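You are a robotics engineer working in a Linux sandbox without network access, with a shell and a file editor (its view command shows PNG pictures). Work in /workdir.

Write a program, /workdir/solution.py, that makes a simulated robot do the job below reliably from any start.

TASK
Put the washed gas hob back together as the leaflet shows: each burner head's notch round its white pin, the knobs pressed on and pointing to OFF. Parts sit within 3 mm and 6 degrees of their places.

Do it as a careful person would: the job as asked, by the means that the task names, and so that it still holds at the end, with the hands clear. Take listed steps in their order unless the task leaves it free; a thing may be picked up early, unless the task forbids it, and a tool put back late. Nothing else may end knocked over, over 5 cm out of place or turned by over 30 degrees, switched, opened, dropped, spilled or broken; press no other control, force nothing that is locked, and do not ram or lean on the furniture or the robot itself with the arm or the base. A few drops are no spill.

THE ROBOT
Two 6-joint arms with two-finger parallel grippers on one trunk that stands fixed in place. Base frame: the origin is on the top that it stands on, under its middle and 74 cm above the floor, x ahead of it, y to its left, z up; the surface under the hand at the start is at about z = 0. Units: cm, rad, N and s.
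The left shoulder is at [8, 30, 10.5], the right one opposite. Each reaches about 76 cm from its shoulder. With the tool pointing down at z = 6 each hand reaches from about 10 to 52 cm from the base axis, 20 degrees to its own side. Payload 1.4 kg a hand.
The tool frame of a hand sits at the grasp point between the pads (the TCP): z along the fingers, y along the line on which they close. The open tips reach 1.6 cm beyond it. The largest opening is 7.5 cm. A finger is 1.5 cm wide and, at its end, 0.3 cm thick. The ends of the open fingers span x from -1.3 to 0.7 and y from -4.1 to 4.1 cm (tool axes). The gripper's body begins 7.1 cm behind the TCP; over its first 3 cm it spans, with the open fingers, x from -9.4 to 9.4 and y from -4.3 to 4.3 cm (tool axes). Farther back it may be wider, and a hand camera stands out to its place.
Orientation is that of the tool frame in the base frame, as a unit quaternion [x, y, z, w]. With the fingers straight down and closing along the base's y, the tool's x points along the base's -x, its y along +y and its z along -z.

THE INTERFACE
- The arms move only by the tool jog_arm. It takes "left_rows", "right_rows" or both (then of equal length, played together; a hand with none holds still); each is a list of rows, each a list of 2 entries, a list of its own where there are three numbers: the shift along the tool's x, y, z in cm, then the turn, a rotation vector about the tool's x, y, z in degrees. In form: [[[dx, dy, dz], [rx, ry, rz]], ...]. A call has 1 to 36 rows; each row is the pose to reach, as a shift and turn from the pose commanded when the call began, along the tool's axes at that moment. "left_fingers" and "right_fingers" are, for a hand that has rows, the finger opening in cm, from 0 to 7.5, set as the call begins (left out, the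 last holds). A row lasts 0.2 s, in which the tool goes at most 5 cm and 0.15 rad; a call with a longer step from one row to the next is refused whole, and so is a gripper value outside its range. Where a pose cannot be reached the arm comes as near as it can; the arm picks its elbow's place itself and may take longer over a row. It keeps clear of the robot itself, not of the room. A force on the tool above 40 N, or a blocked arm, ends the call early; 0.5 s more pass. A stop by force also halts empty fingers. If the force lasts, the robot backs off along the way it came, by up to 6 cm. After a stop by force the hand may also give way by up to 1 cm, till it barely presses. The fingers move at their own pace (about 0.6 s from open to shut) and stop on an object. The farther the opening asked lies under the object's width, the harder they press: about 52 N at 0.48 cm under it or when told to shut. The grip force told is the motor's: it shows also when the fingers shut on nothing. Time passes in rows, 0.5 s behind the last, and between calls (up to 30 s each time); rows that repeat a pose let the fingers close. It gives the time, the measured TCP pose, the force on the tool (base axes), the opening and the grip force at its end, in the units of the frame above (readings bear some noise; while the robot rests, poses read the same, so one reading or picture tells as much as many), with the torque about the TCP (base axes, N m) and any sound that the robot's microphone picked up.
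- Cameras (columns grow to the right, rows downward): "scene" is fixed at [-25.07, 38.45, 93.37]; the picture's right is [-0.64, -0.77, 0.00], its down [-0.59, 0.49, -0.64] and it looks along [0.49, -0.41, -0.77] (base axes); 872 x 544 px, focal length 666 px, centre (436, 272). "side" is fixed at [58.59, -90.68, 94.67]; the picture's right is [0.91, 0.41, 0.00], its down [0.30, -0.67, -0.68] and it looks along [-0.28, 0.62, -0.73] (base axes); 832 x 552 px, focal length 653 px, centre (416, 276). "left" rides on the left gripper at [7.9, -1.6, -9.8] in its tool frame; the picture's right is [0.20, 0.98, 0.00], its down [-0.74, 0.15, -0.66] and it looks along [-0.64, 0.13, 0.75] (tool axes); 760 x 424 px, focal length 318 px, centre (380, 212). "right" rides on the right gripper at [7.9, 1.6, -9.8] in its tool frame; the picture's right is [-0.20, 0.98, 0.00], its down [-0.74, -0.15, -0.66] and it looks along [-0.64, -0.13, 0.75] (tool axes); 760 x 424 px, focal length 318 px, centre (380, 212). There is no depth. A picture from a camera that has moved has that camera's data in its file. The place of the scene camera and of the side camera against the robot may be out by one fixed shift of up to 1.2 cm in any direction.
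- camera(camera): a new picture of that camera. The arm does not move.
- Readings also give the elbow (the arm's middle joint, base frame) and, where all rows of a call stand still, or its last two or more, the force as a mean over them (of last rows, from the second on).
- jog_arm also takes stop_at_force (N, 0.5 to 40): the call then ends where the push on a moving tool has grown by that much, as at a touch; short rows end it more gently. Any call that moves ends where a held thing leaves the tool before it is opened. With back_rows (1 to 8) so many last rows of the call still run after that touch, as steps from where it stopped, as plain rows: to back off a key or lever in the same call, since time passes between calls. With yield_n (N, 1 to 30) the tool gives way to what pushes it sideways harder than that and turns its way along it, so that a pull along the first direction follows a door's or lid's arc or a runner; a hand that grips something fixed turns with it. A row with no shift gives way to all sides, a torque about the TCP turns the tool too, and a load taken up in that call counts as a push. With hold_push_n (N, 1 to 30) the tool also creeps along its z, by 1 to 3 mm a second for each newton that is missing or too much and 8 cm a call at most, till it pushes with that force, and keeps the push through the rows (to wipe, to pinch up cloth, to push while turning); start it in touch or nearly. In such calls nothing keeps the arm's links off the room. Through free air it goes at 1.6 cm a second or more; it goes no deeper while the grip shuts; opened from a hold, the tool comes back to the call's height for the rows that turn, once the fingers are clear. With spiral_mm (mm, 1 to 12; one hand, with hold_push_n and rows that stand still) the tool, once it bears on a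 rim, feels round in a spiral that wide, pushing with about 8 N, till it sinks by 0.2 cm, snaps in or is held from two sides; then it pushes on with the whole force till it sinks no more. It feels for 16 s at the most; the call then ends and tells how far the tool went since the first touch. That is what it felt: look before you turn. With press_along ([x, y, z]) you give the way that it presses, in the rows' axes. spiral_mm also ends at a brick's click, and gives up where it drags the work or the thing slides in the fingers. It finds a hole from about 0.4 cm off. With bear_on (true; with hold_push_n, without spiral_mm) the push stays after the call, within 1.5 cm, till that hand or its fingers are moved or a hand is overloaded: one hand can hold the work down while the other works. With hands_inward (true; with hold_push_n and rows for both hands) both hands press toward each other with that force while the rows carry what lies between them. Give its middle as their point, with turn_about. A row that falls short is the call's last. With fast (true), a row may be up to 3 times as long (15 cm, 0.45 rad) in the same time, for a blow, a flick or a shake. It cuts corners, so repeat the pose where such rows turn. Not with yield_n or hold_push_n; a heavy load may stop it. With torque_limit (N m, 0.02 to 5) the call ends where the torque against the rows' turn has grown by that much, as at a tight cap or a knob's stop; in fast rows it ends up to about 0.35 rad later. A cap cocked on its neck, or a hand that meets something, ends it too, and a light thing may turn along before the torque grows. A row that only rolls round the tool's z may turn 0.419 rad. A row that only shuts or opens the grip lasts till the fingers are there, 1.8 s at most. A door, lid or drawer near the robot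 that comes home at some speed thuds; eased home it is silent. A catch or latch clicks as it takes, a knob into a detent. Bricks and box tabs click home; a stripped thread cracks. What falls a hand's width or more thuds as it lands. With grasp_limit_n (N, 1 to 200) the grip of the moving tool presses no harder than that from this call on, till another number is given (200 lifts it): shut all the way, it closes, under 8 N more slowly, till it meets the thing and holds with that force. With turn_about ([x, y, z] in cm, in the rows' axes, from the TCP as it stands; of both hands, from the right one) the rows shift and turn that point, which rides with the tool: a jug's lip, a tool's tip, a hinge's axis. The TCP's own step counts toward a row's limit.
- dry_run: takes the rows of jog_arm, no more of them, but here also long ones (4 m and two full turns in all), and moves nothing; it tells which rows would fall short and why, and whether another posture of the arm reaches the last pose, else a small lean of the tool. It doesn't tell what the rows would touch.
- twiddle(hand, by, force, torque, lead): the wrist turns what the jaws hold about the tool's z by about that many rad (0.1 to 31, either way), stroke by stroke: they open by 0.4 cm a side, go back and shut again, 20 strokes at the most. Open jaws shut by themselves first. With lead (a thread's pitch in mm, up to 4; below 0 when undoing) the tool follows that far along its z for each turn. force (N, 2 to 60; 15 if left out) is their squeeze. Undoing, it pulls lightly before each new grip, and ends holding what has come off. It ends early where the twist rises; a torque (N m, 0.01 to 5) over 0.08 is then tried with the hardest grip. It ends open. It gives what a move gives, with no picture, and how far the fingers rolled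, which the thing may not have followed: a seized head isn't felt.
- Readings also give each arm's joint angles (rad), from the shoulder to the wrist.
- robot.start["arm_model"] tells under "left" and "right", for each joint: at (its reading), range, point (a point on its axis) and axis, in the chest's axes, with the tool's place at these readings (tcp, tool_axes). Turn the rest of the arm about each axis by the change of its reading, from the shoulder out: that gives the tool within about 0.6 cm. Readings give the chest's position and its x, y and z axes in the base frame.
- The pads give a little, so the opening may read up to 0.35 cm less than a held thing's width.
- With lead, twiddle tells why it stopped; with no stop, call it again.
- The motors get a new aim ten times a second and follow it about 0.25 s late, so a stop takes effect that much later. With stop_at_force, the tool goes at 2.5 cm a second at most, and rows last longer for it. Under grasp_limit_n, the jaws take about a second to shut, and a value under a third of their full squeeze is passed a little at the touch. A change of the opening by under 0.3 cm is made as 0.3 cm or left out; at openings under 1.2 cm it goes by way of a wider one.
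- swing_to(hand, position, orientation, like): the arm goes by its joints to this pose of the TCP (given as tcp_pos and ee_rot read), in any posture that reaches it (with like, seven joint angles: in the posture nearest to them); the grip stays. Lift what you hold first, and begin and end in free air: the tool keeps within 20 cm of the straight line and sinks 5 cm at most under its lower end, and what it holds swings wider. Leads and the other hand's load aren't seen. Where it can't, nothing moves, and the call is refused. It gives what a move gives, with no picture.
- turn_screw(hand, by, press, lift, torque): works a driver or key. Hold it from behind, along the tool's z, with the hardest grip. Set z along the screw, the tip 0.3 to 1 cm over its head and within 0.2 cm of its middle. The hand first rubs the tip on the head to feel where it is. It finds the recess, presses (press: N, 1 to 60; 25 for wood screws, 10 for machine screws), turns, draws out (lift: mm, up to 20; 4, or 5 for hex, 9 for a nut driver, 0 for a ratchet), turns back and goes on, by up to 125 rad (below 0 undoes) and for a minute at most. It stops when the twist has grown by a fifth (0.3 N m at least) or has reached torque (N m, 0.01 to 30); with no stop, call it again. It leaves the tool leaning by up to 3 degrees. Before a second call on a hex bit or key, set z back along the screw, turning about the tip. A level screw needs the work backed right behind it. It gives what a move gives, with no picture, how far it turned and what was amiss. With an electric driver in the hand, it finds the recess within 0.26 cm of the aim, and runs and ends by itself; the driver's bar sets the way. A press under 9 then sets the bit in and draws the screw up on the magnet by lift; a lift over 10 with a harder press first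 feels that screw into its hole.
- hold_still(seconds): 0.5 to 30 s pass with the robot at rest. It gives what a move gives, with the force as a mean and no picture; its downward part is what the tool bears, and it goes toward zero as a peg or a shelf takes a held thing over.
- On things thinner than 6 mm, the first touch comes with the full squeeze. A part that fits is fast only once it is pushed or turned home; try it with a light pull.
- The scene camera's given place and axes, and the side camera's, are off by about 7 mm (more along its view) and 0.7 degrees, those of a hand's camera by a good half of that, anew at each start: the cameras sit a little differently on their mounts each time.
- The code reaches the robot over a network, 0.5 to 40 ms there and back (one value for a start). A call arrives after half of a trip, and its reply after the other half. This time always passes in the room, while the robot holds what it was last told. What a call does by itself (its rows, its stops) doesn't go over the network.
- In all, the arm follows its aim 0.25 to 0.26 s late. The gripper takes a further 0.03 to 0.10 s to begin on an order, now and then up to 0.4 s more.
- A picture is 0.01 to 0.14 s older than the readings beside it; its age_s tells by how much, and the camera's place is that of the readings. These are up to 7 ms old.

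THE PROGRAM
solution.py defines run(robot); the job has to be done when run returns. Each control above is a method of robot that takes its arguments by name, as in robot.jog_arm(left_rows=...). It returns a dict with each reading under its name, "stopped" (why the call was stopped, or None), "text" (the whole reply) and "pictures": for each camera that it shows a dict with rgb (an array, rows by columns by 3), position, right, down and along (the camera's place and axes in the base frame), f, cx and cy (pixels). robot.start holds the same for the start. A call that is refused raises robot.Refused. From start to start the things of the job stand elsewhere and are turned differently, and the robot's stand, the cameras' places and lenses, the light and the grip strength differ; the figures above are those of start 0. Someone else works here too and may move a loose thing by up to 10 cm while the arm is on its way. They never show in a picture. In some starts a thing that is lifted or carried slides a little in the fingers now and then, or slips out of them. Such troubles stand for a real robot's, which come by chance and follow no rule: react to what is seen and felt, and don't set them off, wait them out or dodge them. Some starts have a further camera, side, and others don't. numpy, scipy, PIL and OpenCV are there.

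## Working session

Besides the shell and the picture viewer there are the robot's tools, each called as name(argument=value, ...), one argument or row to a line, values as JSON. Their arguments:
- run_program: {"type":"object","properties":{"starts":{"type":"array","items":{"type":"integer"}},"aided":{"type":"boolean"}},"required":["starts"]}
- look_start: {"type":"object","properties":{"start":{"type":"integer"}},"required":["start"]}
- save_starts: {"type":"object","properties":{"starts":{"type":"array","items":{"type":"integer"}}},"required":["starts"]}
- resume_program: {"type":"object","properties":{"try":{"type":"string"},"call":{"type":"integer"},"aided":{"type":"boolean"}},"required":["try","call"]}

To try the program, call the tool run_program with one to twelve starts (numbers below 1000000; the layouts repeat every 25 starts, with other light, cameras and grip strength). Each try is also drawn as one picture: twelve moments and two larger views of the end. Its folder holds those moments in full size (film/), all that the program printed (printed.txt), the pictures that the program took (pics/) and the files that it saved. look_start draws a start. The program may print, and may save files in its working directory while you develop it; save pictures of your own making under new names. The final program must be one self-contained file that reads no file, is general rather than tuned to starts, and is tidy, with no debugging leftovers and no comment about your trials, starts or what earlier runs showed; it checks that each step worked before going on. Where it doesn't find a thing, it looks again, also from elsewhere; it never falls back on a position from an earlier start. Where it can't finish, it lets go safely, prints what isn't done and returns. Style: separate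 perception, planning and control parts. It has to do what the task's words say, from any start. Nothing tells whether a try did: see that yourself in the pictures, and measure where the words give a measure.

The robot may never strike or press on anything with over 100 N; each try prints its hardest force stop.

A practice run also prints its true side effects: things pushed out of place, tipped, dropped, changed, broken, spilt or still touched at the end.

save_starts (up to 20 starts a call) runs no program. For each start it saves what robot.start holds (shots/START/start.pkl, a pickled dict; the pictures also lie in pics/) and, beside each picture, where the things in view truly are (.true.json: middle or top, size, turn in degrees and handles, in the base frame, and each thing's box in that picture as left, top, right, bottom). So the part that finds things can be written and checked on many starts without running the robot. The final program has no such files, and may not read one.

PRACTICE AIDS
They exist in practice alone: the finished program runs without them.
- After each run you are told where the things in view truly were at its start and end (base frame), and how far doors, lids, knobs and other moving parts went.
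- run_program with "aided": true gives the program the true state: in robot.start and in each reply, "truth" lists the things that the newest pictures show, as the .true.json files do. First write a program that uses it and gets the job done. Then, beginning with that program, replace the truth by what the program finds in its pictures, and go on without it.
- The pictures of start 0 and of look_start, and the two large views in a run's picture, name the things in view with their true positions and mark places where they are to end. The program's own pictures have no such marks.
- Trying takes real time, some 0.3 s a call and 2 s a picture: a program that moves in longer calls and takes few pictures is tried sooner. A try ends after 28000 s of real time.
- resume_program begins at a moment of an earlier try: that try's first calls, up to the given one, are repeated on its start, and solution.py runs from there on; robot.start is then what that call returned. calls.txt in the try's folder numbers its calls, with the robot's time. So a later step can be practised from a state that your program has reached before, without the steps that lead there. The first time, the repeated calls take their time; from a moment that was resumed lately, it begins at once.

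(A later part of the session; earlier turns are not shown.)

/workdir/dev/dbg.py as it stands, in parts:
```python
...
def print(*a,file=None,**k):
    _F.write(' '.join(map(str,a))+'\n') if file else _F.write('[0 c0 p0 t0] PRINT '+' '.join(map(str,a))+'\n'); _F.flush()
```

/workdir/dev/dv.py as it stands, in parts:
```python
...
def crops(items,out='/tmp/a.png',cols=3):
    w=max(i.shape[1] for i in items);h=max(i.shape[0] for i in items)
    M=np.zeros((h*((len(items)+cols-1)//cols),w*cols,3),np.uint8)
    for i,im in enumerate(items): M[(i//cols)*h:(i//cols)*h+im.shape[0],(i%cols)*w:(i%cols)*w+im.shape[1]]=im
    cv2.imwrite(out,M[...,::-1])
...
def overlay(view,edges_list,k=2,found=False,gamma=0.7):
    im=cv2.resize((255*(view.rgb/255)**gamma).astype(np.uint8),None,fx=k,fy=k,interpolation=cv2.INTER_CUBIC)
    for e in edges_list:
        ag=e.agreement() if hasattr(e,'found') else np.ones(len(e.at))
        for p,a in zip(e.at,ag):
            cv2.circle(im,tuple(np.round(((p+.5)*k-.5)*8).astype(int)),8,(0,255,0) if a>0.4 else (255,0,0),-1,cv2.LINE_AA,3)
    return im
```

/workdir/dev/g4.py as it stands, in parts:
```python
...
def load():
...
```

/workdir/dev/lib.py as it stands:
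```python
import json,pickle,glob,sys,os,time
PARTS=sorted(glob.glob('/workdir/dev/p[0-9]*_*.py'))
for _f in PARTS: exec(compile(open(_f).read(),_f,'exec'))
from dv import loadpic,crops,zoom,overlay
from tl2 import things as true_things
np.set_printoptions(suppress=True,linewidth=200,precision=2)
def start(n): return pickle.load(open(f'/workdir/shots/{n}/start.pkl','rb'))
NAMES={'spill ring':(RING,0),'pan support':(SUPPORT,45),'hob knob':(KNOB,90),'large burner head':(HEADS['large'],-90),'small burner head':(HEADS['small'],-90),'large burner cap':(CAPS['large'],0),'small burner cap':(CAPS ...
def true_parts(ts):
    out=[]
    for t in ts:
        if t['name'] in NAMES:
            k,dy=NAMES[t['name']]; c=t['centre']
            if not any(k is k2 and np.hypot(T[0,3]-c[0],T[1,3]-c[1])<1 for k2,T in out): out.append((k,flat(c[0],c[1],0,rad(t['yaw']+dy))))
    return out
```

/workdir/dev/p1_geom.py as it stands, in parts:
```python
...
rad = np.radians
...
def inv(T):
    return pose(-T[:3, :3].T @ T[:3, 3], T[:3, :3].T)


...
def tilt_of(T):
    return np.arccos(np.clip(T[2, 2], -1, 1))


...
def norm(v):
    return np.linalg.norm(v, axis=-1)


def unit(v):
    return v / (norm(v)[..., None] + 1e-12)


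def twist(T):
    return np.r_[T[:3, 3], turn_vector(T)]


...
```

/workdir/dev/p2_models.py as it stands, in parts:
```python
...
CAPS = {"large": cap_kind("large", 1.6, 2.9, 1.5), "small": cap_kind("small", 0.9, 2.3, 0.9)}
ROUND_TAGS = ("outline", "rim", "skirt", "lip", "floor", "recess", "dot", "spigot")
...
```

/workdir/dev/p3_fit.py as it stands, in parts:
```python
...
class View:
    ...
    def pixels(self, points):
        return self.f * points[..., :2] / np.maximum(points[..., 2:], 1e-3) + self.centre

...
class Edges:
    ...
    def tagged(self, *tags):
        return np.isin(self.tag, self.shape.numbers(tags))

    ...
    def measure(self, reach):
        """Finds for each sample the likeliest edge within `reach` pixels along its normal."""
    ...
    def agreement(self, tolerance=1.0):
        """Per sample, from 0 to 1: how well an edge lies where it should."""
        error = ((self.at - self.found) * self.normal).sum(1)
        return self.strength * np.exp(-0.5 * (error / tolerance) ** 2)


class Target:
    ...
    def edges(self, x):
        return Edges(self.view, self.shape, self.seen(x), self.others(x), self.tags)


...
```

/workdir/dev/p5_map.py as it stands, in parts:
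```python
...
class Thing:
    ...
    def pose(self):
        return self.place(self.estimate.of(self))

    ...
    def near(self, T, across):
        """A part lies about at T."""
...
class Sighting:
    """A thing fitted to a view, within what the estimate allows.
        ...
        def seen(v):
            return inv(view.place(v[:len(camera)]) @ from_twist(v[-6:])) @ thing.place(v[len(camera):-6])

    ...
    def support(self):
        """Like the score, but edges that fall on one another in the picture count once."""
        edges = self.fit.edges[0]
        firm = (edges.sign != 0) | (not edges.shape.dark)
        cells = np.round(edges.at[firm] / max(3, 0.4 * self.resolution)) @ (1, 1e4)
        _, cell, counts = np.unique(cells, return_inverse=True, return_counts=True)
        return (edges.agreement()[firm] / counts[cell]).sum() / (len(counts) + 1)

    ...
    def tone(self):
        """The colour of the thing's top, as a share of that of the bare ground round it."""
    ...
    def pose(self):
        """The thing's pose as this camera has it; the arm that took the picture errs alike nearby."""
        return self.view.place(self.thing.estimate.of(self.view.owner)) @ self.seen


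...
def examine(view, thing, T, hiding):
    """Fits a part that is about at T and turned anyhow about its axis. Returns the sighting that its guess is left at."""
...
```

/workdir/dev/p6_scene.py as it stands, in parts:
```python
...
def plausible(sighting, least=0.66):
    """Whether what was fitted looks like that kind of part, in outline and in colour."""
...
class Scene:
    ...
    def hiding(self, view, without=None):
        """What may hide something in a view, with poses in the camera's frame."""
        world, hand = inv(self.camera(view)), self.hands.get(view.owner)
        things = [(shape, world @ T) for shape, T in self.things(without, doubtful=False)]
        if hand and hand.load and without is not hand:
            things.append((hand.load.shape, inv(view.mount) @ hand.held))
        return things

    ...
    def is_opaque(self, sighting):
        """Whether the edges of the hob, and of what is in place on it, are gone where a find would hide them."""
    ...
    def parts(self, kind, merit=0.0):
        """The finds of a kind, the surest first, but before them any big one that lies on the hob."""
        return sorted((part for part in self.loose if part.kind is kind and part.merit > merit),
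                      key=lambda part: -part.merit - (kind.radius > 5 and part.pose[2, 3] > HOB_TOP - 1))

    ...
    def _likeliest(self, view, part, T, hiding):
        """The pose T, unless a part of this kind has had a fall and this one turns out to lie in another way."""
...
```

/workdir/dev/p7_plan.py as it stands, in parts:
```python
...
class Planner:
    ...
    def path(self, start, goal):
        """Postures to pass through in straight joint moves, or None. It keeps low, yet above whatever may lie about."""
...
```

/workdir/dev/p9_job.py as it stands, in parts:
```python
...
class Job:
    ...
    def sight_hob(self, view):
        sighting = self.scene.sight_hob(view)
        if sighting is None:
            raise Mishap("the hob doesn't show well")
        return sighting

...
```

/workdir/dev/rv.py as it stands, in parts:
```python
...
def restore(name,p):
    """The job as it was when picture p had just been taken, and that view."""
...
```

```bash
cd /workdir/dev; grep -n "serve the large burner cap" /workdir/runs/025_start35/trace.txt | head -1; awk '/serve the large burner cap/{f=1} f' /workdir/runs/025_start35/trace.txt | grep -v "hob sc\|engage\|PRINT" | head -70 | cut -c1-170
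```

```text
141:[347 c183 p54 t311] === serve the large burner cap rss 266 cpu 68
[347 c183 p54 t311] === serve the large burner cap rss 266 cpu 68
[350 c186 p55 t315]   watch large burner cap sc 0.91 n 84 sur 0.3 dbt 3.05 (14.90 -20.51 -0.04 | -0.1 0.0 0.0) in tool (0.10 0.82 9.23 | 31
[351 c186 p55 t315] pick right cost 2.0 lean 10 at [0.12 0.   1.96] open 7.5
[353 c189 p56 t317]   watch large burner cap sc 0.88 n 82 sur 0.7 dbt 0.20 (14.86 -20.61 0.00 | -0.2 0.1 -0.0) in tool (-0.67 -0.11 6.21 | 
[356 c192 p57 t323]   watch large burner cap sc 0.88 n 82 sur 0.8 dbt 0.16 (14.87 -20.60 0.05 | -0.2 0.1 -0.0) in tool (-0.16 0.01 1.93 | -
[360 c196 p58 t327]     measure sc 0.87 n 72 sur 0.3 dbt 0.15 (-0.02 -0.04 -0.03 | -0.1 0.1 -0.0)
[360 c196 p58 t327]   held vs plan (-0.06 -0.01 0.03 | -0.1 -0.0 -0.1) width 5.68
[360 c196 p58 t327] insert the large burner cap
[366 c199 p59 t332]     measure sc 0.74 n 72 sur 0.1 dbt 0.15 (-0.00 0.00 -0.00 | 0.1 -0.1 -0.0)
[366 c199 p59 t332]   gauge (-0.15 -0.31 2.65 | 0.6 -0.1 0.7) lag [-0.27 -0.04  0.24] w 5.68
[371 c202 p60 t337]     measure sc 0.63 n 72 sur 0.3 dbt 0.15 (0.02 0.01 -0.03 | 0.2 -0.4 -0.0)
[372 c202 p60 t337]     measure sc 0.63 n 72 sur 0.2 dbt 0.40 (0.02 0.00 -0.04 | 0.1 -0.5 -0.0)
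[373 c202 p60 t337]     measure sc 0.73 n 73 sur 2.3 dbt 0.50 (0.29 0.23 0.48 | -2.7 23.7 0.0)
[373 c202 p60 t337]   gauge (0.37 0.30 1.75 | -2.7 24.0 -0.0) lag [0.03 0.02 0.16] w 5.68
[382 c205 p61 t346]     measure sc 0.60 n 73 sur 1.5 dbt 0.15 (-0.07 -0.01 -0.12 | 1.6 -2.6 -0.0)
[384 c205 p61 t346]     measure sc 0.60 n 73 sur 0.9 dbt 0.40 (-0.07 -0.01 -0.13 | 1.7 -2.7 0.0)
[385 c205 p61 t346]     measure sc 0.67 n 72 sur 2.2 dbt 0.50 (-0.17 -0.21 -0.52 | 2.9 -22.3 -0.0)
[385 c205 p61 t346]   gauge (-0.19 -0.20 1.18 | 3.2 -21.5 -0.0) lag [-0.03 -0.    0.48] w 5.68
[393 c208 p62 t356]     measure sc 0.64 n 71 sur 0.8 dbt 0.15 (0.07 0.00 -0.08 | -0.1 -1.3 0.0)
[396 c208 p62 t356]     measure sc 0.63 n 72 sur 0.6 dbt 0.40 (0.09 -0.01 -0.12 | -0.4 -1.7 -0.0)
[398 c208 p62 t356]     measure sc 0.69 n 71 sur 2.4 dbt 0.50 (0.44 0.26 0.41 | -1.7 24.7 0.0)
[398 c208 p62 t356]   gauge (0.24 -0.13 0.80 | -0.4 -1.8 -0.1) lag [-0.03 -0.13 -0.21] w 5.68
[404 c211 p63 t362]     measure sc 0.60 n 71 sur 0.7 dbt 0.15 (0.01 0.01 0.08 | 0.2 -1.1 0.0)
[405 c211 p63 t362]     measure sc 0.61 n 72 sur 0.9 dbt 0.40 (0.04 -0.09 -0.05 | -3.1 -0.9 -0.0)
[406 c211 p63 t362]     measure sc 0.75 n 73 sur 2.4 dbt 0.50 (0.44 0.18 0.47 | 0.6 24.5 0.0)
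[406 c211 p63 t362]   gauge (0.54 0.13 1.43 | 0.2 24.4 0.2) lag [-0.03 -0.1  -0.18] w 5.68
[412 c213 p63 t370]   bear down 5
[426 c217 p64 t380]     measure sc 0.56 n 72 sur 1.8 dbt 0.15 (-0.05 -0.03 -0.16 | 2.2 -2.6 -0.0)
[430 c217 p64 t380]     measure sc 0.64 n 74 sur 4.1 dbt 0.40 (-0.52 -0.20 -0.35 | -0.6 -15.0 -0.0)
[433 c217 p64 t380]     measure sc 0.69 n 71 sur 2.4 dbt 0.50 (-0.24 -0.19 -0.59 | -0.8 -24.0 -0.0)
[433 c217 p64 t380]   gauge (-0.88 0.06 0.99 | 0.9 -13.3 0.3) lag [0.13 0.21 1.36] w 5.68
[440 c219 p65 t386]     measure sc 0.71 n 74 sur 3.1 dbt 0.15 (0.08 0.01 -0.19 | -0.2 -7.0 0.0)
[440 c219 p65 t386]   gauge (-0.75 0.07 0.86 | 0.7 -20.3 0.3) lag [ 0.02 -0.1  -0.03] w 5.68
[446 c222 p66 t392]     measure sc 0.66 n 71 sur 1.1 dbt 0.15 (0.09 0.00 -0.10 | -0.0 -1.5 0.0)
[446 c222 p66 t392]   gauge (0.31 0.03 0.75 | -0.4 -1.8 0.2) lag [ 0.07 -0.1  -0.29] w 5.68
[453 c225 p67 t396]     measure sc 0.66 n 71 sur 0.5 dbt 0.15 (0.04 -0.00 -0.06 | -0.0 -0.8 -0.0)
[453 c225 p67 t396]   gauge (0.20 -0.02 0.93 | -0.7 -1.0 0.1) lag [ 0.02 -0.1  -0.14] w 5.68
[453 c225 p67 t396]   bear down 5
[464 c229 p68 t407]     measure sc 0.64 n 72 sur 0.9 dbt 0.15 (-0.02 -0.03 -0.11 | 1.0 0.3 -0.0)
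[466 c229 p68 t407]     measure sc 0.65 n 71 sur 0.9 dbt 0.40 (0.00 -0.02 -0.20 | -0.8 -2.9 -0.0)
[469 c229 p68 t407]     measure sc 0.80 n 71 sur 3.0 dbt 0.50 (0.80 0.25 0.77 | -2.0 23.5 0.0)
[469 c229 p68 t407]   gauge (0.80 0.27 0.95 | -1.7 24.0 0.1) lag [-0.01 -0.01  0.26] w 5.68
[475 c231 p69 t410]     measure sc 0.79 n 71 sur 0.2 dbt 0.15 (0.00 0.01 0.01 | -0.3 0.5 0.0)
[475 c231 p69 t410]   gauge (0.80 0.28 0.96 | -2.0 24.6 0.2) lag [ 0.05 -0.07 -0.13] w 5.68
[487 c234 p70 t418]     measure sc 0.56 n 73 sur 4.9 dbt 0.15 (-0.47 -0.03 -0.53 | 1.5 -3.0 -0.0)
[490 c234 p70 t418]     measure sc 0.63 n 74 sur 4.6 dbt 0.40 (-0.73 -0.24 -0.77 | 2.2 -14.6 -0.0)
[493 c234 p70 t418]     measure sc 0.71 n 73 sur 2.8 dbt 0.50 (-0.32 -0.25 -1.06 | 3.1 -20.4 -0.0)
[493 c234 p70 t418]   gauge (-0.47 -0.03 0.74 | 3.9 -19.1 -0.2) lag [0.12 0.18 0.58] w 5.68
[506 c237 p71 t428]     measure sc 0.64 n 71 sur 1.6 dbt 0.15 (-0.10 0.03 0.05 | -0.8 -3.4 0.0)
[508 c237 p71 t428]     measure sc 0.69 n 71 sur 1.0 dbt 0.40 (-0.14 0.07 0.24 | 1.4 2.3 0.0)
[511 c237 p71 t428]     measure sc 0.68 n 74 sur 0.6 dbt 0.50 (0.04 -0.04 -0.15 | 1.0 -6.3 -0.0)
[511 c237 p71 t428]   gauge (0.23 -0.17 0.72 | -1.6 -4.1 -0.0) lag [-0.11 -0.26 -0.45] w 5.68
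[520 c240 p72 t436]     measure sc 0.62 n 73 sur 1.2 dbt 0.15 (0.03 -0.08 -0.07 | -2.3 -0.3 -0.0)
[521 c240 p72 t436]     measure sc 0.62 n 73 sur 0.8 dbt 0.40 (0.05 -0.10 -0.11 | -2.8 -0.7 -0.0)
[523 c240 p72 t436]     measure sc 0.75 n 72 sur 2.5 dbt 0.50 (0.35 0.27 0.55 | 0.8 24.4 0.0)
[523 c240 p72 t436]   gauge (0.48 0.18 1.46 | 0.1 24.2 -0.1) lag [-0.01 -0.16 -0.22] w 5.68
[536 c243 p73 t445]     measure sc 0.56 n 73 sur 1.6 dbt 0.15 (-0.18 -0.04 -0.10 | -0.4 -1.8 -0.0)
[539 c243 p73 t445]     measure sc 0.64 n 74 sur 3.9 dbt 0.40 (-0.42 -0.28 -0.40 | -0.7 -14.1 -0.0)
[542 c243 p73 t445]     measure sc 0.65 n 74 sur 1.9 dbt 0.50 (-0.22 -0.29 -0.54 | -0.4 -16.5 -0.0)
[542 c243 p73 t445]   gauge (-0.40 -0.32 1.39 | -0.4 -13.3 0.1) lag [-0.11 -0.1   0.58] w 5.68
[549 c245 p73 t455]   bear down 5
[568 c249 p74 t465]     measure sc 0.72 n 74 sur 1.0 dbt 0.15 (0.06 0.00 0.02 | 0.0 -2.2 0.0)
[568 c249 p74 t465]   gauge (-0.25 0.02 0.75 | 0.7 -0.6 0.3) lag [-0.    0.26  0.79] w 5.68
[575 c251 p75 t469]     measure sc 0.77 n 77 sur 1.4 dbt 0.15 (0.03 0.12 -0.06 | -2.4 -1.4 0.0)
[575 c251 p75 t469]   gauge (-0.19 0.03 0.92 | -1.9 -2.1 0.2) lag [-0.06 -0.05 -0.06] w 5.68
[583 c254 p76 t475]     measure sc 0.76 n 77 sur 0.2 dbt 0.15 (0.00 0.00 -0.00 | -0.5 0.2 0.0)
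[583 c254 p76 t475]   gauge (0.12 0.02 0.92 | -0.9 -0.1 0.1) lag [ 0.05 -0.1  -0.22] w 5.68
[583 c254 p76 t475]   bear down 5
[599 c258 p77 t485]     measure sc 0.63 n 77 sur 0.5 dbt 0.15 (0.04 -0.04 -0.04 | -0.2 -0.3 -0.0)
[600 c258 p77 t485]     measure sc 0.63 n 75 sur 1.2 dbt 0.40 (-0.05 -0.18 -0.02 | 0.4 -4.3 -0.0)
```

```bash
cd /workdir/dev; awk '/serve the large burner cap/{f=1} f' /workdir/runs/025_start36/trace.txt | grep -v "hob sc\|engage\|PRINT" | head -60 | cut -c1-170
```

```text
[361 c170 p50 t295] === serve the large burner cap rss 269 cpu 75
[364 c173 p51 t301]   watch large burner cap sc 0.86 n 85 sur 0.5 dbt 3.05 (23.04 35.82 -0.07 | 0.0 0.0 0.0) in tool (-0.58 -0.20 9.18 | 
[364 c173 p51 t301] pick left cost 4.7 lean 20 at [-0.04  0.    2.04] open 7.5
[367 c176 p52 t303]   watch large burner cap sc 0.78 n 86 sur 0.8 dbt 0.19 (23.17 35.82 -0.03 | -0.1 -0.1 0.0) in tool (1.97 -0.11 6.03 | -
[371 c179 p53 t310]   watch large burner cap sc 0.67 n 86 sur 1.4 dbt 0.16 (23.11 35.84 -0.19 | -0.2 0.2 0.0) in tool (1.10 -0.29 3.07 | -
[375 c182 p54 t315]   watch large burner cap sc 0.66 n 86 sur 1.4 dbt 0.15 (23.14 35.75 -0.21 | -0.3 0.2 -0.0) in tool (1.01 -0.36 2.94 | -
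[378 c185 p55 t320]   watch large burner cap sc 0.66 n 86 sur 1.2 dbt 0.14 (23.14 35.75 -0.20 | -0.4 0.1 -0.0) in tool (0.91 -0.35 2.91 | -
[381 c187 p55 t326] MISHAP in pick the fingers don't get round the large burner cap
[381 c187 p55 t326] RECOVER left None w 7.43 at [23.02 36.18  2.75]
[381 c188 p55 t327] === serve the large burner cap rss 269 cpu 77
[389 c190 p57 t327] pick left cost 7.2 lean 15 at [0.14 0.   1.98] open 6.7
[394 c194 p58 t337]   watch large burner cap sc 0.88 n 82 sur 1.0 dbt 0.16 (23.06 35.93 -0.08 | -0.1 0.1 -0.0) in tool (-2.62 -0.28 5.67 | 
[398 c197 p59 t342]   watch large burner cap sc 0.89 n 80 sur 0.8 dbt 0.15 (23.15 35.81 -0.04 | -0.2 0.0 0.0) in tool (-0.88 -0.35 3.19 | 
[401 c200 p60 t347]   watch large burner cap sc 0.93 n 81 sur 0.7 dbt 0.14 (23.14 35.86 -0.05 | -0.2 0.1 0.0) in tool (-0.44 -0.17 1.78 | 
[403 c203 p61 t351]   watch large burner cap sc 0.92 n 81 sur 0.3 dbt 0.14 (23.13 35.84 -0.07 | -0.2 0.1 0.0) in tool (-0.34 -0.15 1.79 | 
[408 c209 p62 t358]     measure sc 0.92 n 70 sur 0.5 dbt 0.15 (0.05 0.04 -0.02 | -0.2 -0.8 0.0)
[408 c209 p62 t358]   held vs plan (0.06 0.02 -0.04 | -0.0 -0.7 -0.1) width 5.68
[408 c209 p62 t358] insert the large burner cap
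[412 c212 p63 t362]     measure sc 0.78 n 70 sur 0.2 dbt 0.15 (0.01 -0.00 -0.01 | 0.0 -0.4 -0.0)
[412 c212 p63 t362]   gauge (0.44 0.28 2.51 | -0.9 -0.3 -0.0) lag [-0.37 -0.13  0.05] w 5.68
[418 c215 p64 t367]     measure sc 0.64 n 70 sur 0.7 dbt 0.15 (-0.08 -0.04 -0.02 | 1.1 -0.1 0.0)
[419 c215 p64 t367]     measure sc 0.63 n 67 sur 0.7 dbt 0.40 (-0.06 -0.04 -0.10 | -1.3 2.3 -0.0)
[421 c215 p64 t367]     measure sc 0.63 n 72 sur 0.7 dbt 0.50 (-0.22 -0.03 -0.02 | 1.4 6.8 0.0)
[421 c215 p64 t367]   gauge (-0.29 -0.04 1.17 | 0.8 0.0 -0.4) lag [0.04 0.04 0.04] w 5.68
[427 c218 p65 t373]     measure sc 0.70 n 70 sur 1.0 dbt 0.15 (0.06 0.05 -0.09 | -0.8 1.2 0.0)
[427 c218 p65 t373]   gauge (0.06 0.15 1.02 | -0.8 1.2 0.1) lag [-0.01 -0.12 -0.04] w 5.68
[427 c218 p65 t373]   bear down 5
[440 c222 p66 t384]     measure sc 0.61 n 51 sur 0.9 dbt 0.15 (-0.06 -0.03 0.09 | 1.5 0.2 0.0)
[442 c222 p66 t384]     measure sc 0.62 n 50 sur 0.6 dbt 0.40 (-0.07 -0.03 0.13 | 0.3 1.7 0.0)
[444 c222 p66 t384]     measure sc 0.69 n 51 sur 3.5 dbt 0.50 (1.11 -0.21 0.81 | -0.9 24.6 -0.0)
[444 c222 p66 t384]   gauge (1.17 -0.14 0.78 | -1.2 24.1 0.0) lag [-0.17  0.01  0.04] w 5.68
[457 c224 p67 t388]     measure sc 0.74 n 71 sur 1.0 dbt 0.15 (-0.05 0.06 0.02 | -1.4 1.4 0.0)
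[457 c224 p67 t388]   gauge (1.14 -0.04 0.90 | -2.5 25.5 0.3) lag [ 0.02 -0.07 -0.23] w 5.68
[457 c224 p67 t388] MISHAP in insert the left arm can't reach there
[457 c224 p67 t388] RECOVER left large burner cap w 5.68 at [42.3  48.88 10.26]
[462 c227 p69 t392] put down 181 [[29.  9.]]
[462 c227 p69 t392] MISHAP in put_down the large burner cap can't be put there as it is held
[462 c227 p69 t392] RECOVER left large burner cap w 5.68 at [42.2  48.86 16.63]
[464 c229 p71 t392] put down 181 [[29.  9.]]
[464 c229 p71 t392] MISHAP in put_down the large burner cap can't be put there as it is held
[464 c229 p71 t392] LET GO
[469 c234 p71 t401] === serve the large burner cap rss 269 cpu 93
[491 c237 p72 t406] comb left sca(19,70)0.83 psu(38,86)0.81 kkn(16,55)0.86 kkn(19,46)0.86 she(20,66)0.57 psu(38,-9)0.86 lca*(42,49)0.75 lca*(43,33)0.50
[519 c240 p73 t415] comb left sca(19,70)0.83 psu(38,86)0.81 kkn(16,55)0.86 kkn(19,46)0.86 she(20,66)0.57 psu(38,-9)0.86 lca*(43,33)0.65
[519 c240 p73 t415] MISHAP in watch the large burner cap isn't where it was
[519 c240 p73 t415] RECOVER left None w 7.49 at [38.82 48.83 17.07]
[519 c240 p73 t415] === serve the large burner cap rss 333 cpu 112
[539 c243 p74 t430] comb left sca(19,70)0.83 psu(38,86)0.81 kkn(16,55)0.86 kkn(19,46)0.86 she(20,66)0.57 psu(38,-9)0.86 lca*(43,33)0.65
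[552 c246 p75 t438] comb left sca(19,70)0.83 psu(38,86)0.81 kkn(16,55)0.86 kkn(19,46)0.86 she(20,66)0.57 psu(38,-9)0.86 lca*(43,33)0.65
[573 c249 p76 t446] comb left sca(19,70)0.83 psu(38,86)0.81 kkn(16,55)0.86 kkn(19,46)0.86 she(20,66)0.57 psu(38,-9)0.86 lca*(43,33)0.65
[592 c252 p77 t457] comb left sca(19,70)0.83 psu(38,86)0.81 kkn(16,55)0.86 kkn(19,46)0.86 she(20,66)0.57 psu(38,-9)0.86 lca*(43,33)0.65 lca*(42,49)0.68
[606 c255 p78 t465]   watch large burner cap sc 0.71 n 78 sur 0.0 dbt 3.04 (42.84 48.91 8.02 | -5.9 1.0 -0.0) in tool (-0.86 -0.96 9.91 | 
[606 c255 p78 t465] pick left cost 2.0 lean 25 at [-0.16  0.    2.05] open 7.5
[620 c258 p79 t470] comb left sca(19,70)0.83 psu(38,86)0.81 kkn(16,55)0.86 kkn(19,46)0.86 she(20,66)0.57 psu(38,-9)0.86
[620 c258 p79 t470] MISHAP in watch the large burner cap isn't where it was
[620 c258 p79 t470] RECOVER left None w 7.49 at [42.39 49.24 14.19]
[620 c258 p79 t470] === serve the large burner cap rss 334 cpu 146
[643 c261 p80 t480] comb left sca(19,70)0.83 psu(38,86)0.81 kkn(16,55)0.86 kkn(19,46)0.86 she(20,66)0.57 psu(38,-9)0.86 lca*(42,49)0.66
[666 c264 p81 t490] comb left sca(19,70)0.83 psu(38,86)0.81 kkn(16,55)0.86 kkn(19,46)0.86 she(20,66)0.57 psu(38,-9)0.86 lca*(39,31)0.75 lca*(41,49)0.70
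[690 c267 p82 t499] comb left sca(19,70)0.83 psu(38,86)0.81 kkn(16,55)0.86 kkn(19,46)0.86 she(20,66)0.57 psu(38,-9)0.86 lca*(41,49)0.70
```

```bash
cd /workdir/dev; cat > s40.py <<'E'
from rv import *
ims=[]
for name,p in [('025_start35',60),('025_start35',68),('025_start36',66)]:
    j,v=restore(name,p); sc=j.scene; h=sc.hands[v.owner]; hid=sc.hiding(v,h); e=inv(v.mount)@h.held
    a=measure(v,h.load,e,0.15,rad(2.5),hid); b=measure(v,h.load,e,0.5,rad(12),hid)
    c=v.pixels(a.seen[None,:3,3])[0].astype(int); x0,y0=max(c[0]-100,0),max(c[1]-100,0)
    raw=(255*(v.rgb/255)**.55).astype(np.uint8)
    ims.append(cv2.resize(raw[y0:y0+190,x0:x0+200],None,fx=2.5,fy=2.5,interpolation=cv2.INTER_CUBIC))
    for s in (a,b):
        im=overlay(v,s.fit.edges,5,gamma=.55); ims.append(cv2.resize(im[5*y0:5*(y0+190),5*x0:5*(x0+200)],None,fx=.5,fy=.5,interpolation=cv2.INTER_AREA))
        E=s.fit.edges[0]; print(name,p,'%.2f'%s.score,{t:(int(E.tagged(t).sum()),round(float(E.agreement()[E.tagged(t)].mean()),2)) for t in E.shape.tags if E.tagged(t).any()},np.degrees(np.arccos(unit(inv(s.seen)[:3,3])[2])))
crops(ims,cols=3)
E
./py s40.py; grep -n "def cap" -A22 p2_models.py; grep -n "CAP_" p2_models.py | head; sed -n 60,96p p3_fit.py
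```

```text
025_start35 60 0.63 {'skirt': (21, 0.9), 'rim': (47, 0.53), 'outline': (4, 0.28)} 24.801827489455423
025_start35 60 0.73 {'skirt': (23, 0.15), 'rim': (48, 0.6), 'outline': (2, 0.12)} 50.40021110132295
025_start35 68 0.64 {'skirt': (21, 0.74), 'rim': (47, 0.53), 'outline': (4, 0.42)} 25.75835450116531
025_start35 68 0.80 {'skirt': (22, 0.33), 'rim': (47, 0.61), 'outline': (2, 0.49)} 53.01471381024475
025_start36 66 0.61 {'rim': (47, 0.6), 'outline': (4, 0.54)} 20.032110938114354
025_start36 66 0.69 {'rim': (49, 0.57), 'outline': (2, 0.5)} 49.67585748435864
99:def cap_shape(radius, spigot):
100-    shape = Shape(dark=True)
101-    shape.solids.append(Tube(radius, CAP_BOTTOM, CAP_RIM))
102-    shape.spigot(spigot, CAP_BOTTOM)
103-    shape.circle(radius, CAP_BOTTOM, 56, tag="skirt")
104-    shape.circle(radius, CAP_RIM, 56, tag="rim")
105-    shape.limb(radius, CAP_BOTTOM, CAP_RIM, 2)
106-    return shape
107-
108-
109-def head_shape(radius, recess, spigot, notch, first_slot):
110-    shape, floor = Shape(), 1.66
111-    shape.slots = np.linspace(first_slot, 2 * np.pi - first_slot, 19)
112-    shape.solids += [Tube(radius, HEAD_BOTTOM, HEAD_TOP, recess), Tube(radius, HEAD_BOTTOM, floor)]
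113-    shape.spigot(spigot, HEAD_BOTTOM)
114-    shape.circle(radius, HEAD_BOTTOM, 40, gap=notch)
115-    shape.limb(radius, HEAD_BOTTOM, HEAD_TOP, 4)
116-    shape.circle(recess, HEAD_TOP, 28, tag="recess")
117-    shape.circle(0.487, 1.8, 14, bright=1, tag="dot")
118-    for a in (shape.slots[1:] + shape.slots[:-1]) / 2:
119-        shape.line((radius, -0.15, HEAD_TOP), (radius, 0.15, HEAD_TOP), 2, T=flat(0, 0, 0, a))
120-    for s in (1, -1):
121-        for a in shape.slots:
--
168:def cap_kind(size, weight, radius, spigot):
169-    return Kind(size + " burner cap", cap_shape(radius, spigot), 1.5, 0, weight,
170-                [(radius, CAP_BOTTOM - 0.2, CAP_RIM, 1)], (radius - 0.6, CAP_RIM), (90, 180))
171-
172-
173-FINGERS = {sign: finger_shape(sign) for sign in (1, -1)}
174-PALM = Shape([Block.box((-9, 0.8), (-6.5, 6.5), (-12, -6.5))])
175-MAST = Shape([Tube(5.0, 0, 5), Rod((0, 0, 5), (-1, 0, 10), 3.6), Rod((-1, 0, 8), (-16, 0, 57), 2.2),
176-              Rod((-16, 0, 57), (-15, 0, 70), 2.4), Rod((-13, -4, 69), (-13, 4, 69), 4.8)])
177-SLOPES = [Block([(x, y, z) for y in ends for x, z in ((12.5, -5), (36, -5), (36, 22), (29, 22))])
178-          for ends in ((-150, 150), (-31, 29), (64, 150), (-150, -63))]
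179-BACKDROP = Shape(SLOPES[:1])
180-STANDS = Shape([*SLOPES[1:], Block.box((-17, 36), (80, 150), (-5, 15))])  # the leaflets and the next table's tall things
181-WALL = Shape([Block.box((WALL_AT, 60), (-150, 150), (-5, 90)), Block.box((WALL_AT - 2.3, 60), (-150, 150), (9, 13))])
182-HOB = Kind("hob", hob_shape(), CUP_TOP, 2 * np.pi, 0, [(FLANGE, 0, FLANGE_TOP, 1)], (2.5, FLANGE_TOP))
183-RING = Kind("spill ring", ring_shape(), RING_TOP, 0, 1.1, [(5.9, 0, 1.7, 1), (3.16, 0.28, 0, -1)], (4.5, 0.28))
184-SUPPORT = Kind("pan support", support_shape(), 6.15, np.pi / 2, 4.7, [(6.9, 0, 1.1, 1), (6.1, 1.1, 0, -1)], (6.5, 0.6))
185-KNOB = Kind("knob", knob_shape(), KNOB_TOP, 2 * np.pi, 0.2, [(1.75, 0, KNOB_BASE, 1)], (1.2, KNOB_BASE), (92, 127, 180))
186-HEADS = {"large": head_kind("large", 1.2, 2.9, 1.638, 1.35, rad(11.9), rad(28.9)),
187-         "small": head_kind("small", 0.7, 2.3, 1.035, 0.75, rad(17.25), rad(33.7))}
188-CAPS = {"large": cap_kind("large", 1.6, 2.9, 1.5), "small": cap_kind("small", 0.9, 2.3, 0.9)}
189-ROUND_TAGS = ("outline", "rim", "skirt", "lip", "floor", "recess", "dot", "spigot")
190-TURNED_TAGS = ("prong", "bar", "mark", "slot", "notch")
18:CAP_BOTTOM, CAP_RIM = 0.645, 1.31
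101:    shape.solids.append(Tube(radius, CAP_BOTTOM, CAP_RIM))
102:    shape.spigot(spigot, CAP_BOTTOM)
103:    shape.circle(radius, CAP_BOTTOM, 56, tag="skirt")
104:    shape.circle(radius, CAP_RIM, 56, tag="rim")
105:    shape.limb(radius, CAP_BOTTOM, CAP_RIM, 2)
170:                [(radius, CAP_BOTTOM - 0.2, CAP_RIM, 1)], (radius - 0.6, CAP_RIM), (90, 180))

    def in_sight(self, points, others=()):
        """Which of these points are in the picture and hidden by nothing that is known."""
        clear = (points[:, 2] > 1) & self.inside(self.pixels(points))
        for shape, seen in list(self.blockers) + list(others):
            if clear.any():
                clear[clear] = shape.entry(seen, np.zeros(3), points[clear]) > 0.999
        return clear


class Edges:
    """The edge samples of a shape that a view should show.

    Of a dark shape only the outline counts, and from close by its "rim", "spigot" and an inner wall's "lip" and "floor".
    From close by, a "rounded" edge counts only as an outline, and a "skirt" may be brighter than its own shadow.
    """

    def __init__(self, view, shape, seen, others=(), tags=None):
        rows = shape.edges(inv(seen)[:3, 3])
        index = np.arange(len(rows))
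        if tags is not None:
            index = index[np.isin(rows[:, 9], shape.numbers(tags))]
        points = apply(seen, rows[index, :3])
        index = index[shape.entry(seen, np.zeros(3), points) > 0.999]
        self.view, self.shape = view, shape
        self._take(rows, index, seen)
        if len(index):
            covered = [np.isfinite(shape.entry(seen, np.zeros(3), view.rays(self.at + s * self.normal), 0.0))
                       for s in (-2.0, 2.0)]
            outward = covered[0].astype(int) - covered[1]
            sharp = view.f >= SHARP * apply(seen, self.points)[:, 2]
            if shape.dark:
                sign = np.where(self.sign == 0, outward, self.sign)
                bright = sign * self.turned * ~(sharp & self.tagged("skirt"))
                rows[index, 6:9] = bright[:, None] * np.cross(rows[index, 3:6], self.sight)
                facing = (unit(self.points[:, :2]) * self.sight[:, :2]).sum(1)
                wall = sharp & (facing > 0.1) & ((facing < 0.55) | self.tagged("floor"))
```

View /tmp/a.png

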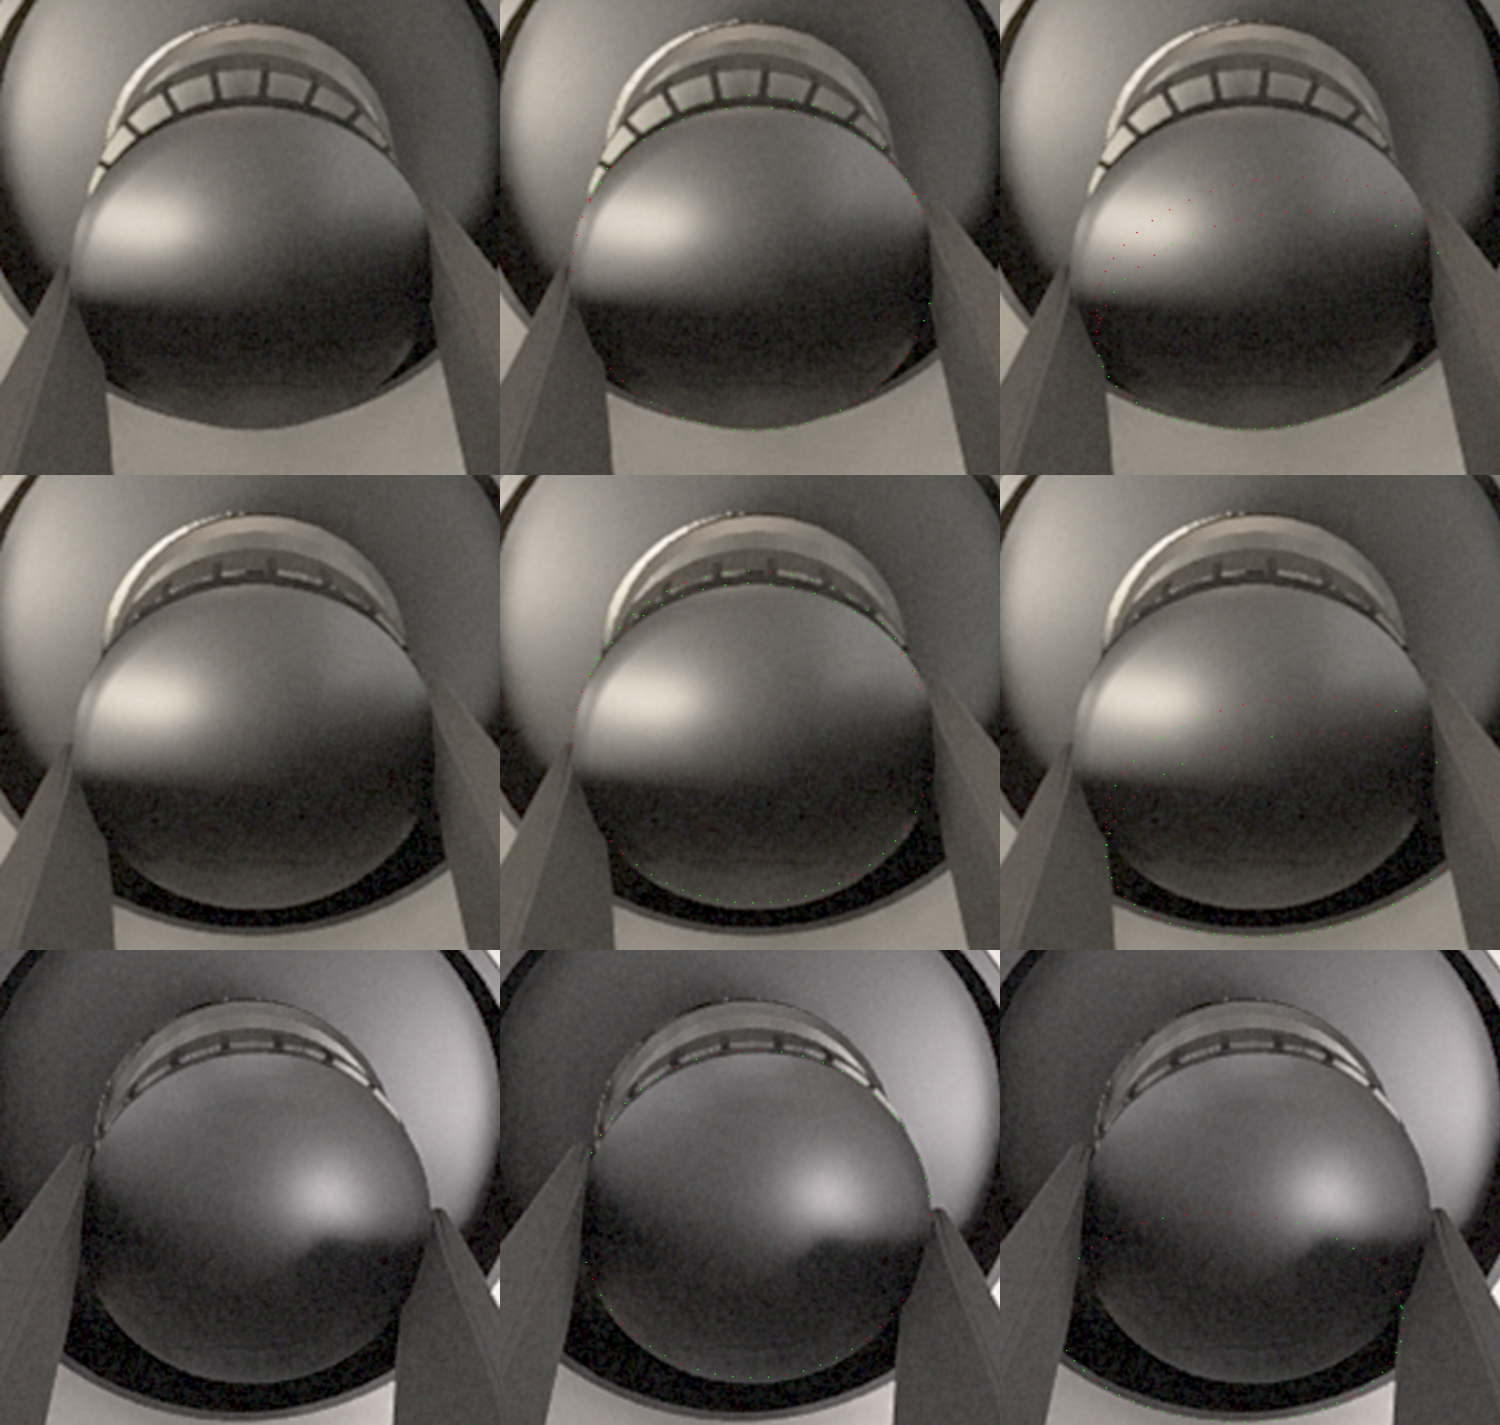

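```bash
cd /workdir/dev; cat > s41.py <<'E'
from rv import *
import re
# held parts: jumps of the estimate and true tilt
for d in sorted(sum((glob.glob(f'/workdir/runs/{b}_*') for b in sys.argv[1].split(',')),[])):
    if not os.path.exists(d+'/log.pkl'): continue
    log,snaps=pickle.load(open(d+'/log.pkl','rb')); name=os.path.basename(d); prev=None
    for k,sn in enumerate(snaps[:-1]):
        h=sn['hand']; h2=snaps[k+1]['hand']
        if not(h and h['load'] and h2 and h2['load'] and snaps[k+1]['name']==sn['name']): continue
        jump=twist(inv(h['held'])@h2['held'])
        tool=sn['camera']@inv(h['mount']); T=tool@h2['held']
        ts=[t for t in sn['truth'] or [] if h['load'] in t['name']]
        if not ts: continue
        t=min(ts,key=lambda t:norm(np.array(t['centre'])-T[:3,3]))
        est=np.degrees(tilt_of(T))
        if norm(jump[:3])>0.4 or norm(jump[3:5])>rad(7) or (abs(est-t['tilt'])>7 and t['tilt']<60): print(name,k+1,h['load'],'jump',np.r_[jump[:3],np.degrees(jump[3:])].round(1),'est tilt %.0f true %s'%(est,t['tilt']))
E
./py s41.py 018,019,020,021,022,023,024,025 | head -90
```

```text
019_start17 30 spill ring jump [ 0.6 -0.2  0.2  0.6 -0.2 -0. ] est tilt 1 true 1
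019_start21 26 spill ring jump [ 0.3 -0.2  0.2 -1.4 -0.4 -0. ] est tilt 2 true 1
019_start23 70 pan support jump [ 0.4  0.  -0.3  0.1 -4.   0.1] est tilt 5 true 5
020_start16 35 spill ring jump [ 0.5  0.1 -0.   1.2 -0.   0. ] est tilt 2 true 2
020_start17 28 spill ring jump [ 0.6 -0.1  0.1  0.5 -0.5 -0. ] est tilt 1 true 1
020_start17 71 pan support jump [ 0.4 -2.1 -0.1  0.8  0.7 -5. ] est tilt 2 true 0
020_start19 17 spill ring jump [0.5 0.1 0.  0.2 0.2 0. ] est tilt 1 true 1
020_start20 31 spill ring jump [ 0.4 -0.3  0.1  0.7 -0.2 -0. ] est tilt 1 true 1
023_start24 26 spill ring jump [ 0.4 -0.2 -0.  -0.3 -0.1 -0. ] est tilt 1 true 1
023_start24 35 spill ring jump [ 0.5  0.1 -0.   1.1 -0.4  0. ] est tilt 1 true 1
023_start30 14 spill ring jump [ 0.5 -0.3 -0.  -0.9 -0.2 -0. ] est tilt 1 true 1
023_start30 22 spill ring jump [ 0.7  0.2  0.1 -0.8 -0.6  0. ] est tilt 0 true 1
023_start41 14 spill ring jump [ 0.5 -0.3  0.1  1.  -0.4 -0. ] est tilt 1 true 1
023_start41 71 small burner cap jump [ 1.   0.3  0.6 -1.6 25.4  0. ] est tilt 25 true 1
023_start41 72 small burner cap jump [-1.1 -0.2 -0.5  2.3 -1.5 -0. ] est tilt 3 true 24
023_start42 26 spill ring jump [ 0.5 -0.1  0.1  0.4 -0.2 -0. ] est tilt 1 true 1
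023_start43 28 spill ring jump [ 0.4 -0.1 -0.   0.1 -0.1 -0. ] est tilt 1 true 1
023_start45 29 spill ring jump [ 0.5 -0.2  0.2  0.6 -0.2 -0. ] est tilt 1 true 1
024_start27 17 spill ring jump [ 0.5  0.2 -0.   0.4 -0.2  0. ] est tilt 1 true 1
024_start28 61 large burner cap jump [-0.1  0.  -0.5  0.5 -2.3  0. ] est tilt 2 true 3
024_start28 109 pan support jump [ 0.3  0.  -0.3  0.1 -3.3  0. ] est tilt 4 true 5
024_start31 15 spill ring jump [ 0.5  0.2 -0.1  1.7 -0.1  0. ] est tilt 2 true 2
024_start31 23 spill ring jump [ 0.5 -0.2 -0.1 -1.4  0.  -0. ] est tilt 2 true 1
024_start34 14 spill ring jump [ 0.6 -0.2  0.1  0.8 -0.3 -0. ] est tilt 1 true 1
024_start34 124 knob jump [-0.4  0.2 -0.1 -0.4 -0.1 -0. ] est tilt 1 true 1
024_start41 106 pan support jump [ 0.8  0.  -0.6 -0.1 -6.3  0.5] est tilt 6 true 8
024_start42 20 spill ring jump [-0.2  0.  -0.7  1.3  3.4 -0. ] est tilt 4 true 4
024_start42 28 spill ring jump [ 0.4 -0.1  0.   0.1 -0.2 -0. ] est tilt 1 true 1
024_start42 94 pan support jump [ 0.3  0.2 -1.1 -0.1  1.2 -0.5] est tilt 3 true 11
025_start32 37 large burner head jump [-0.2 -0.4 -0.2  0.7 -0.5 -1.2] est tilt 2 true 1
025_start35 60 large burner cap jump [ 0.3  0.2  0.5 -2.7 23.7  0. ] est tilt 24 true 1
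025_start35 61 large burner cap jump [ -0.2  -0.2  -0.5   2.9 -22.3  -0. ] est tilt 22 true 23
025_start35 63 large burner cap jump [ 0.4  0.2  0.5  0.6 24.5  0. ] est tilt 24 true 1
025_start35 64 large burner cap jump [ -0.5  -0.2  -0.3  -0.6 -15.   -0. ] est tilt 14 true 22
025_start35 65 large burner cap jump [ 0.1  0.  -0.2 -0.2 -7.   0. ] est tilt 21 true 22
025_start35 68 large burner cap jump [ 0.8  0.3  0.8 -2.  23.5  0. ] est tilt 24 true 1
025_start35 69 large burner cap jump [ 0.   0.   0.  -0.3  0.5  0. ] est tilt 25 true 1
025_start35 70 large burner cap jump [ -0.3  -0.3  -1.1   3.1 -20.4  -0. ] est tilt 20 true 23
025_start35 72 large burner cap jump [ 0.3  0.3  0.6  0.8 24.4  0. ] est tilt 24 true 1
025_start35 73 large burner cap jump [ -0.4  -0.3  -0.4  -0.7 -14.1  -0. ] est tilt 14 true 24
025_start35 74 large burner cap jump [ 0.1  0.   0.   0.  -2.2  0. ] est tilt 1 true 9
025_start36 30 spill ring jump [ 0.5 -0.1  0.   0.  -0.1 -0. ] est tilt 1 true 1
025_start36 66 large burner cap jump [ 1.1 -0.2  0.8 -0.9 24.6 -0. ] est tilt 24 true 1
025_start36 169 large burner cap jump [-0.1  0.   0.1  0.  11.9 -0. ] est tilt 10 true 11
025_start37 121 pan support jump [ 0.3  0.  -0.3  0.  -2.5 -0. ] est tilt 2 true 3
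025_start50 18 spill ring jump [ 0.5  0.   0.1 -0.5 -0.4  0. ] est tilt 0 true 1
025_start59 26 spill ring jump [ 0.5 -0.1  0.   0.4 -0.3 -0. ] est tilt 0 true 1
025_start66 19 spill ring jump [ 0.6 -0.1 -0.1 -1.1  0.1 -0. ] est tilt 1 true 1
```

```bash
cd /workdir/dev; cat > s42.py <<'E'
from rv import *
ims=[]
for name,p in [('025_start36',73),('025_start36',79),('025_start36',82),('025_start36',83),('025_start36',84),('025_start35',83),('025_start35',84),('025_start35',85),('025_start35',97)]:
    j,v=restore(name,p); sc=j.scene; part=sc.parts(CAPS['large'])[0]; sc.fallen={part.kind}
    if not part.examined: sc.sight_hob(v)
    hiding=sc.hiding(v,part); before=part.pose
    s0=Sighting(v,part.near(before,1.0),hiding=hiding,tags=ROUND_TAGS)
    s=examine(v,part,sc._likeliest(v,part,s0.pose,hiding),hiding)
    print(name,p,before[:3,3],'%.2f | %.2f sup %.2f shown %.2f'%(s0.score,s.score,s.support(),s.shown),s.tone(),'res %.0f'%s.resolution,s.pose[:3,3],'tilt %.0f'%np.degrees(tilt_of(s.pose)),plausible(s,.6),sc.is_opaque(s))
    c=v.pixels(s.seen[None,:3,3])[0].astype(int); x0,y0=np.clip(c[0]-100,0,560),np.clip(c[1]-90,0,244)
    im=overlay(v,s.fit.edges,2,gamma=.55); ims.append(im[2*y0:2*(y0+180),2*x0:2*(x0+200)])
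crops(ims,cols=3)
E
./py s42.py
```

```text
025_start36 73 [42.47 48.96  7.96] 0.65 | 0.65 sup 0.33 shown 1.00 [0.33 0.32 0.34] res 16 [42.42 49.06  8.09] tilt 1 False True
025_start36 79 [42.84 48.91  8.02] 0.86 | 0.86 sup 0.65 shown 0.51 [1. 1. 1.] res 20 [42.31 48.92  6.96] tilt 3 False True
025_start36 82 [38.53 30.54  8.1 ] 0.73 | 0.63 sup 0.30 shown 1.00 [0.39 0.41 0.42] res 18 [38.45 29.46 12.3 ] tilt 170 False False
025_start36 83 [41.43 48.57  5.21] 0.86 | 0.85 sup 0.47 shown 0.69 [0.21 0.2  0.19] res 16 [41.9  49.08  5.66] tilt 7 False True
025_start36 84 [41.62 49.06  4.97] 0.82 | 0.81 sup 0.36 shown 0.68 [0.22 0.22 0.21] res 16 [42.29 48.85  5.11] tilt 6 False True
025_start35 83 [ 42.65 -11.68   8.  ] 0.84 | 0.85 sup 0.42 shown 0.67 [0.29 0.28 0.26] res 15 [ 42.17 -11.7    5.66] tilt 4 False True
025_start35 84 [ 42.1  -11.53   5.18] 0.79 | 0.66 sup 0.25 shown 0.68 [0.43 0.44 0.46] res 16 [ 42.4  -11.42   5.91] tilt 19 False True
025_start35 85 [ 42.15 -11.12   4.91] 0.79 | 0.77 sup 0.20 shown 0.68 [0.34 0.35 0.34] res 16 [ 42.26 -11.59   5.83] tilt 8 False True
025_start35 97 [ 42.48 -11.88  10.18] 0.85 | 0.60 sup 0.46 shown 0.75 [0.33 0.33 0.34] res 15 [ 43.08 -11.98   7.82] tilt 4 False True
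```

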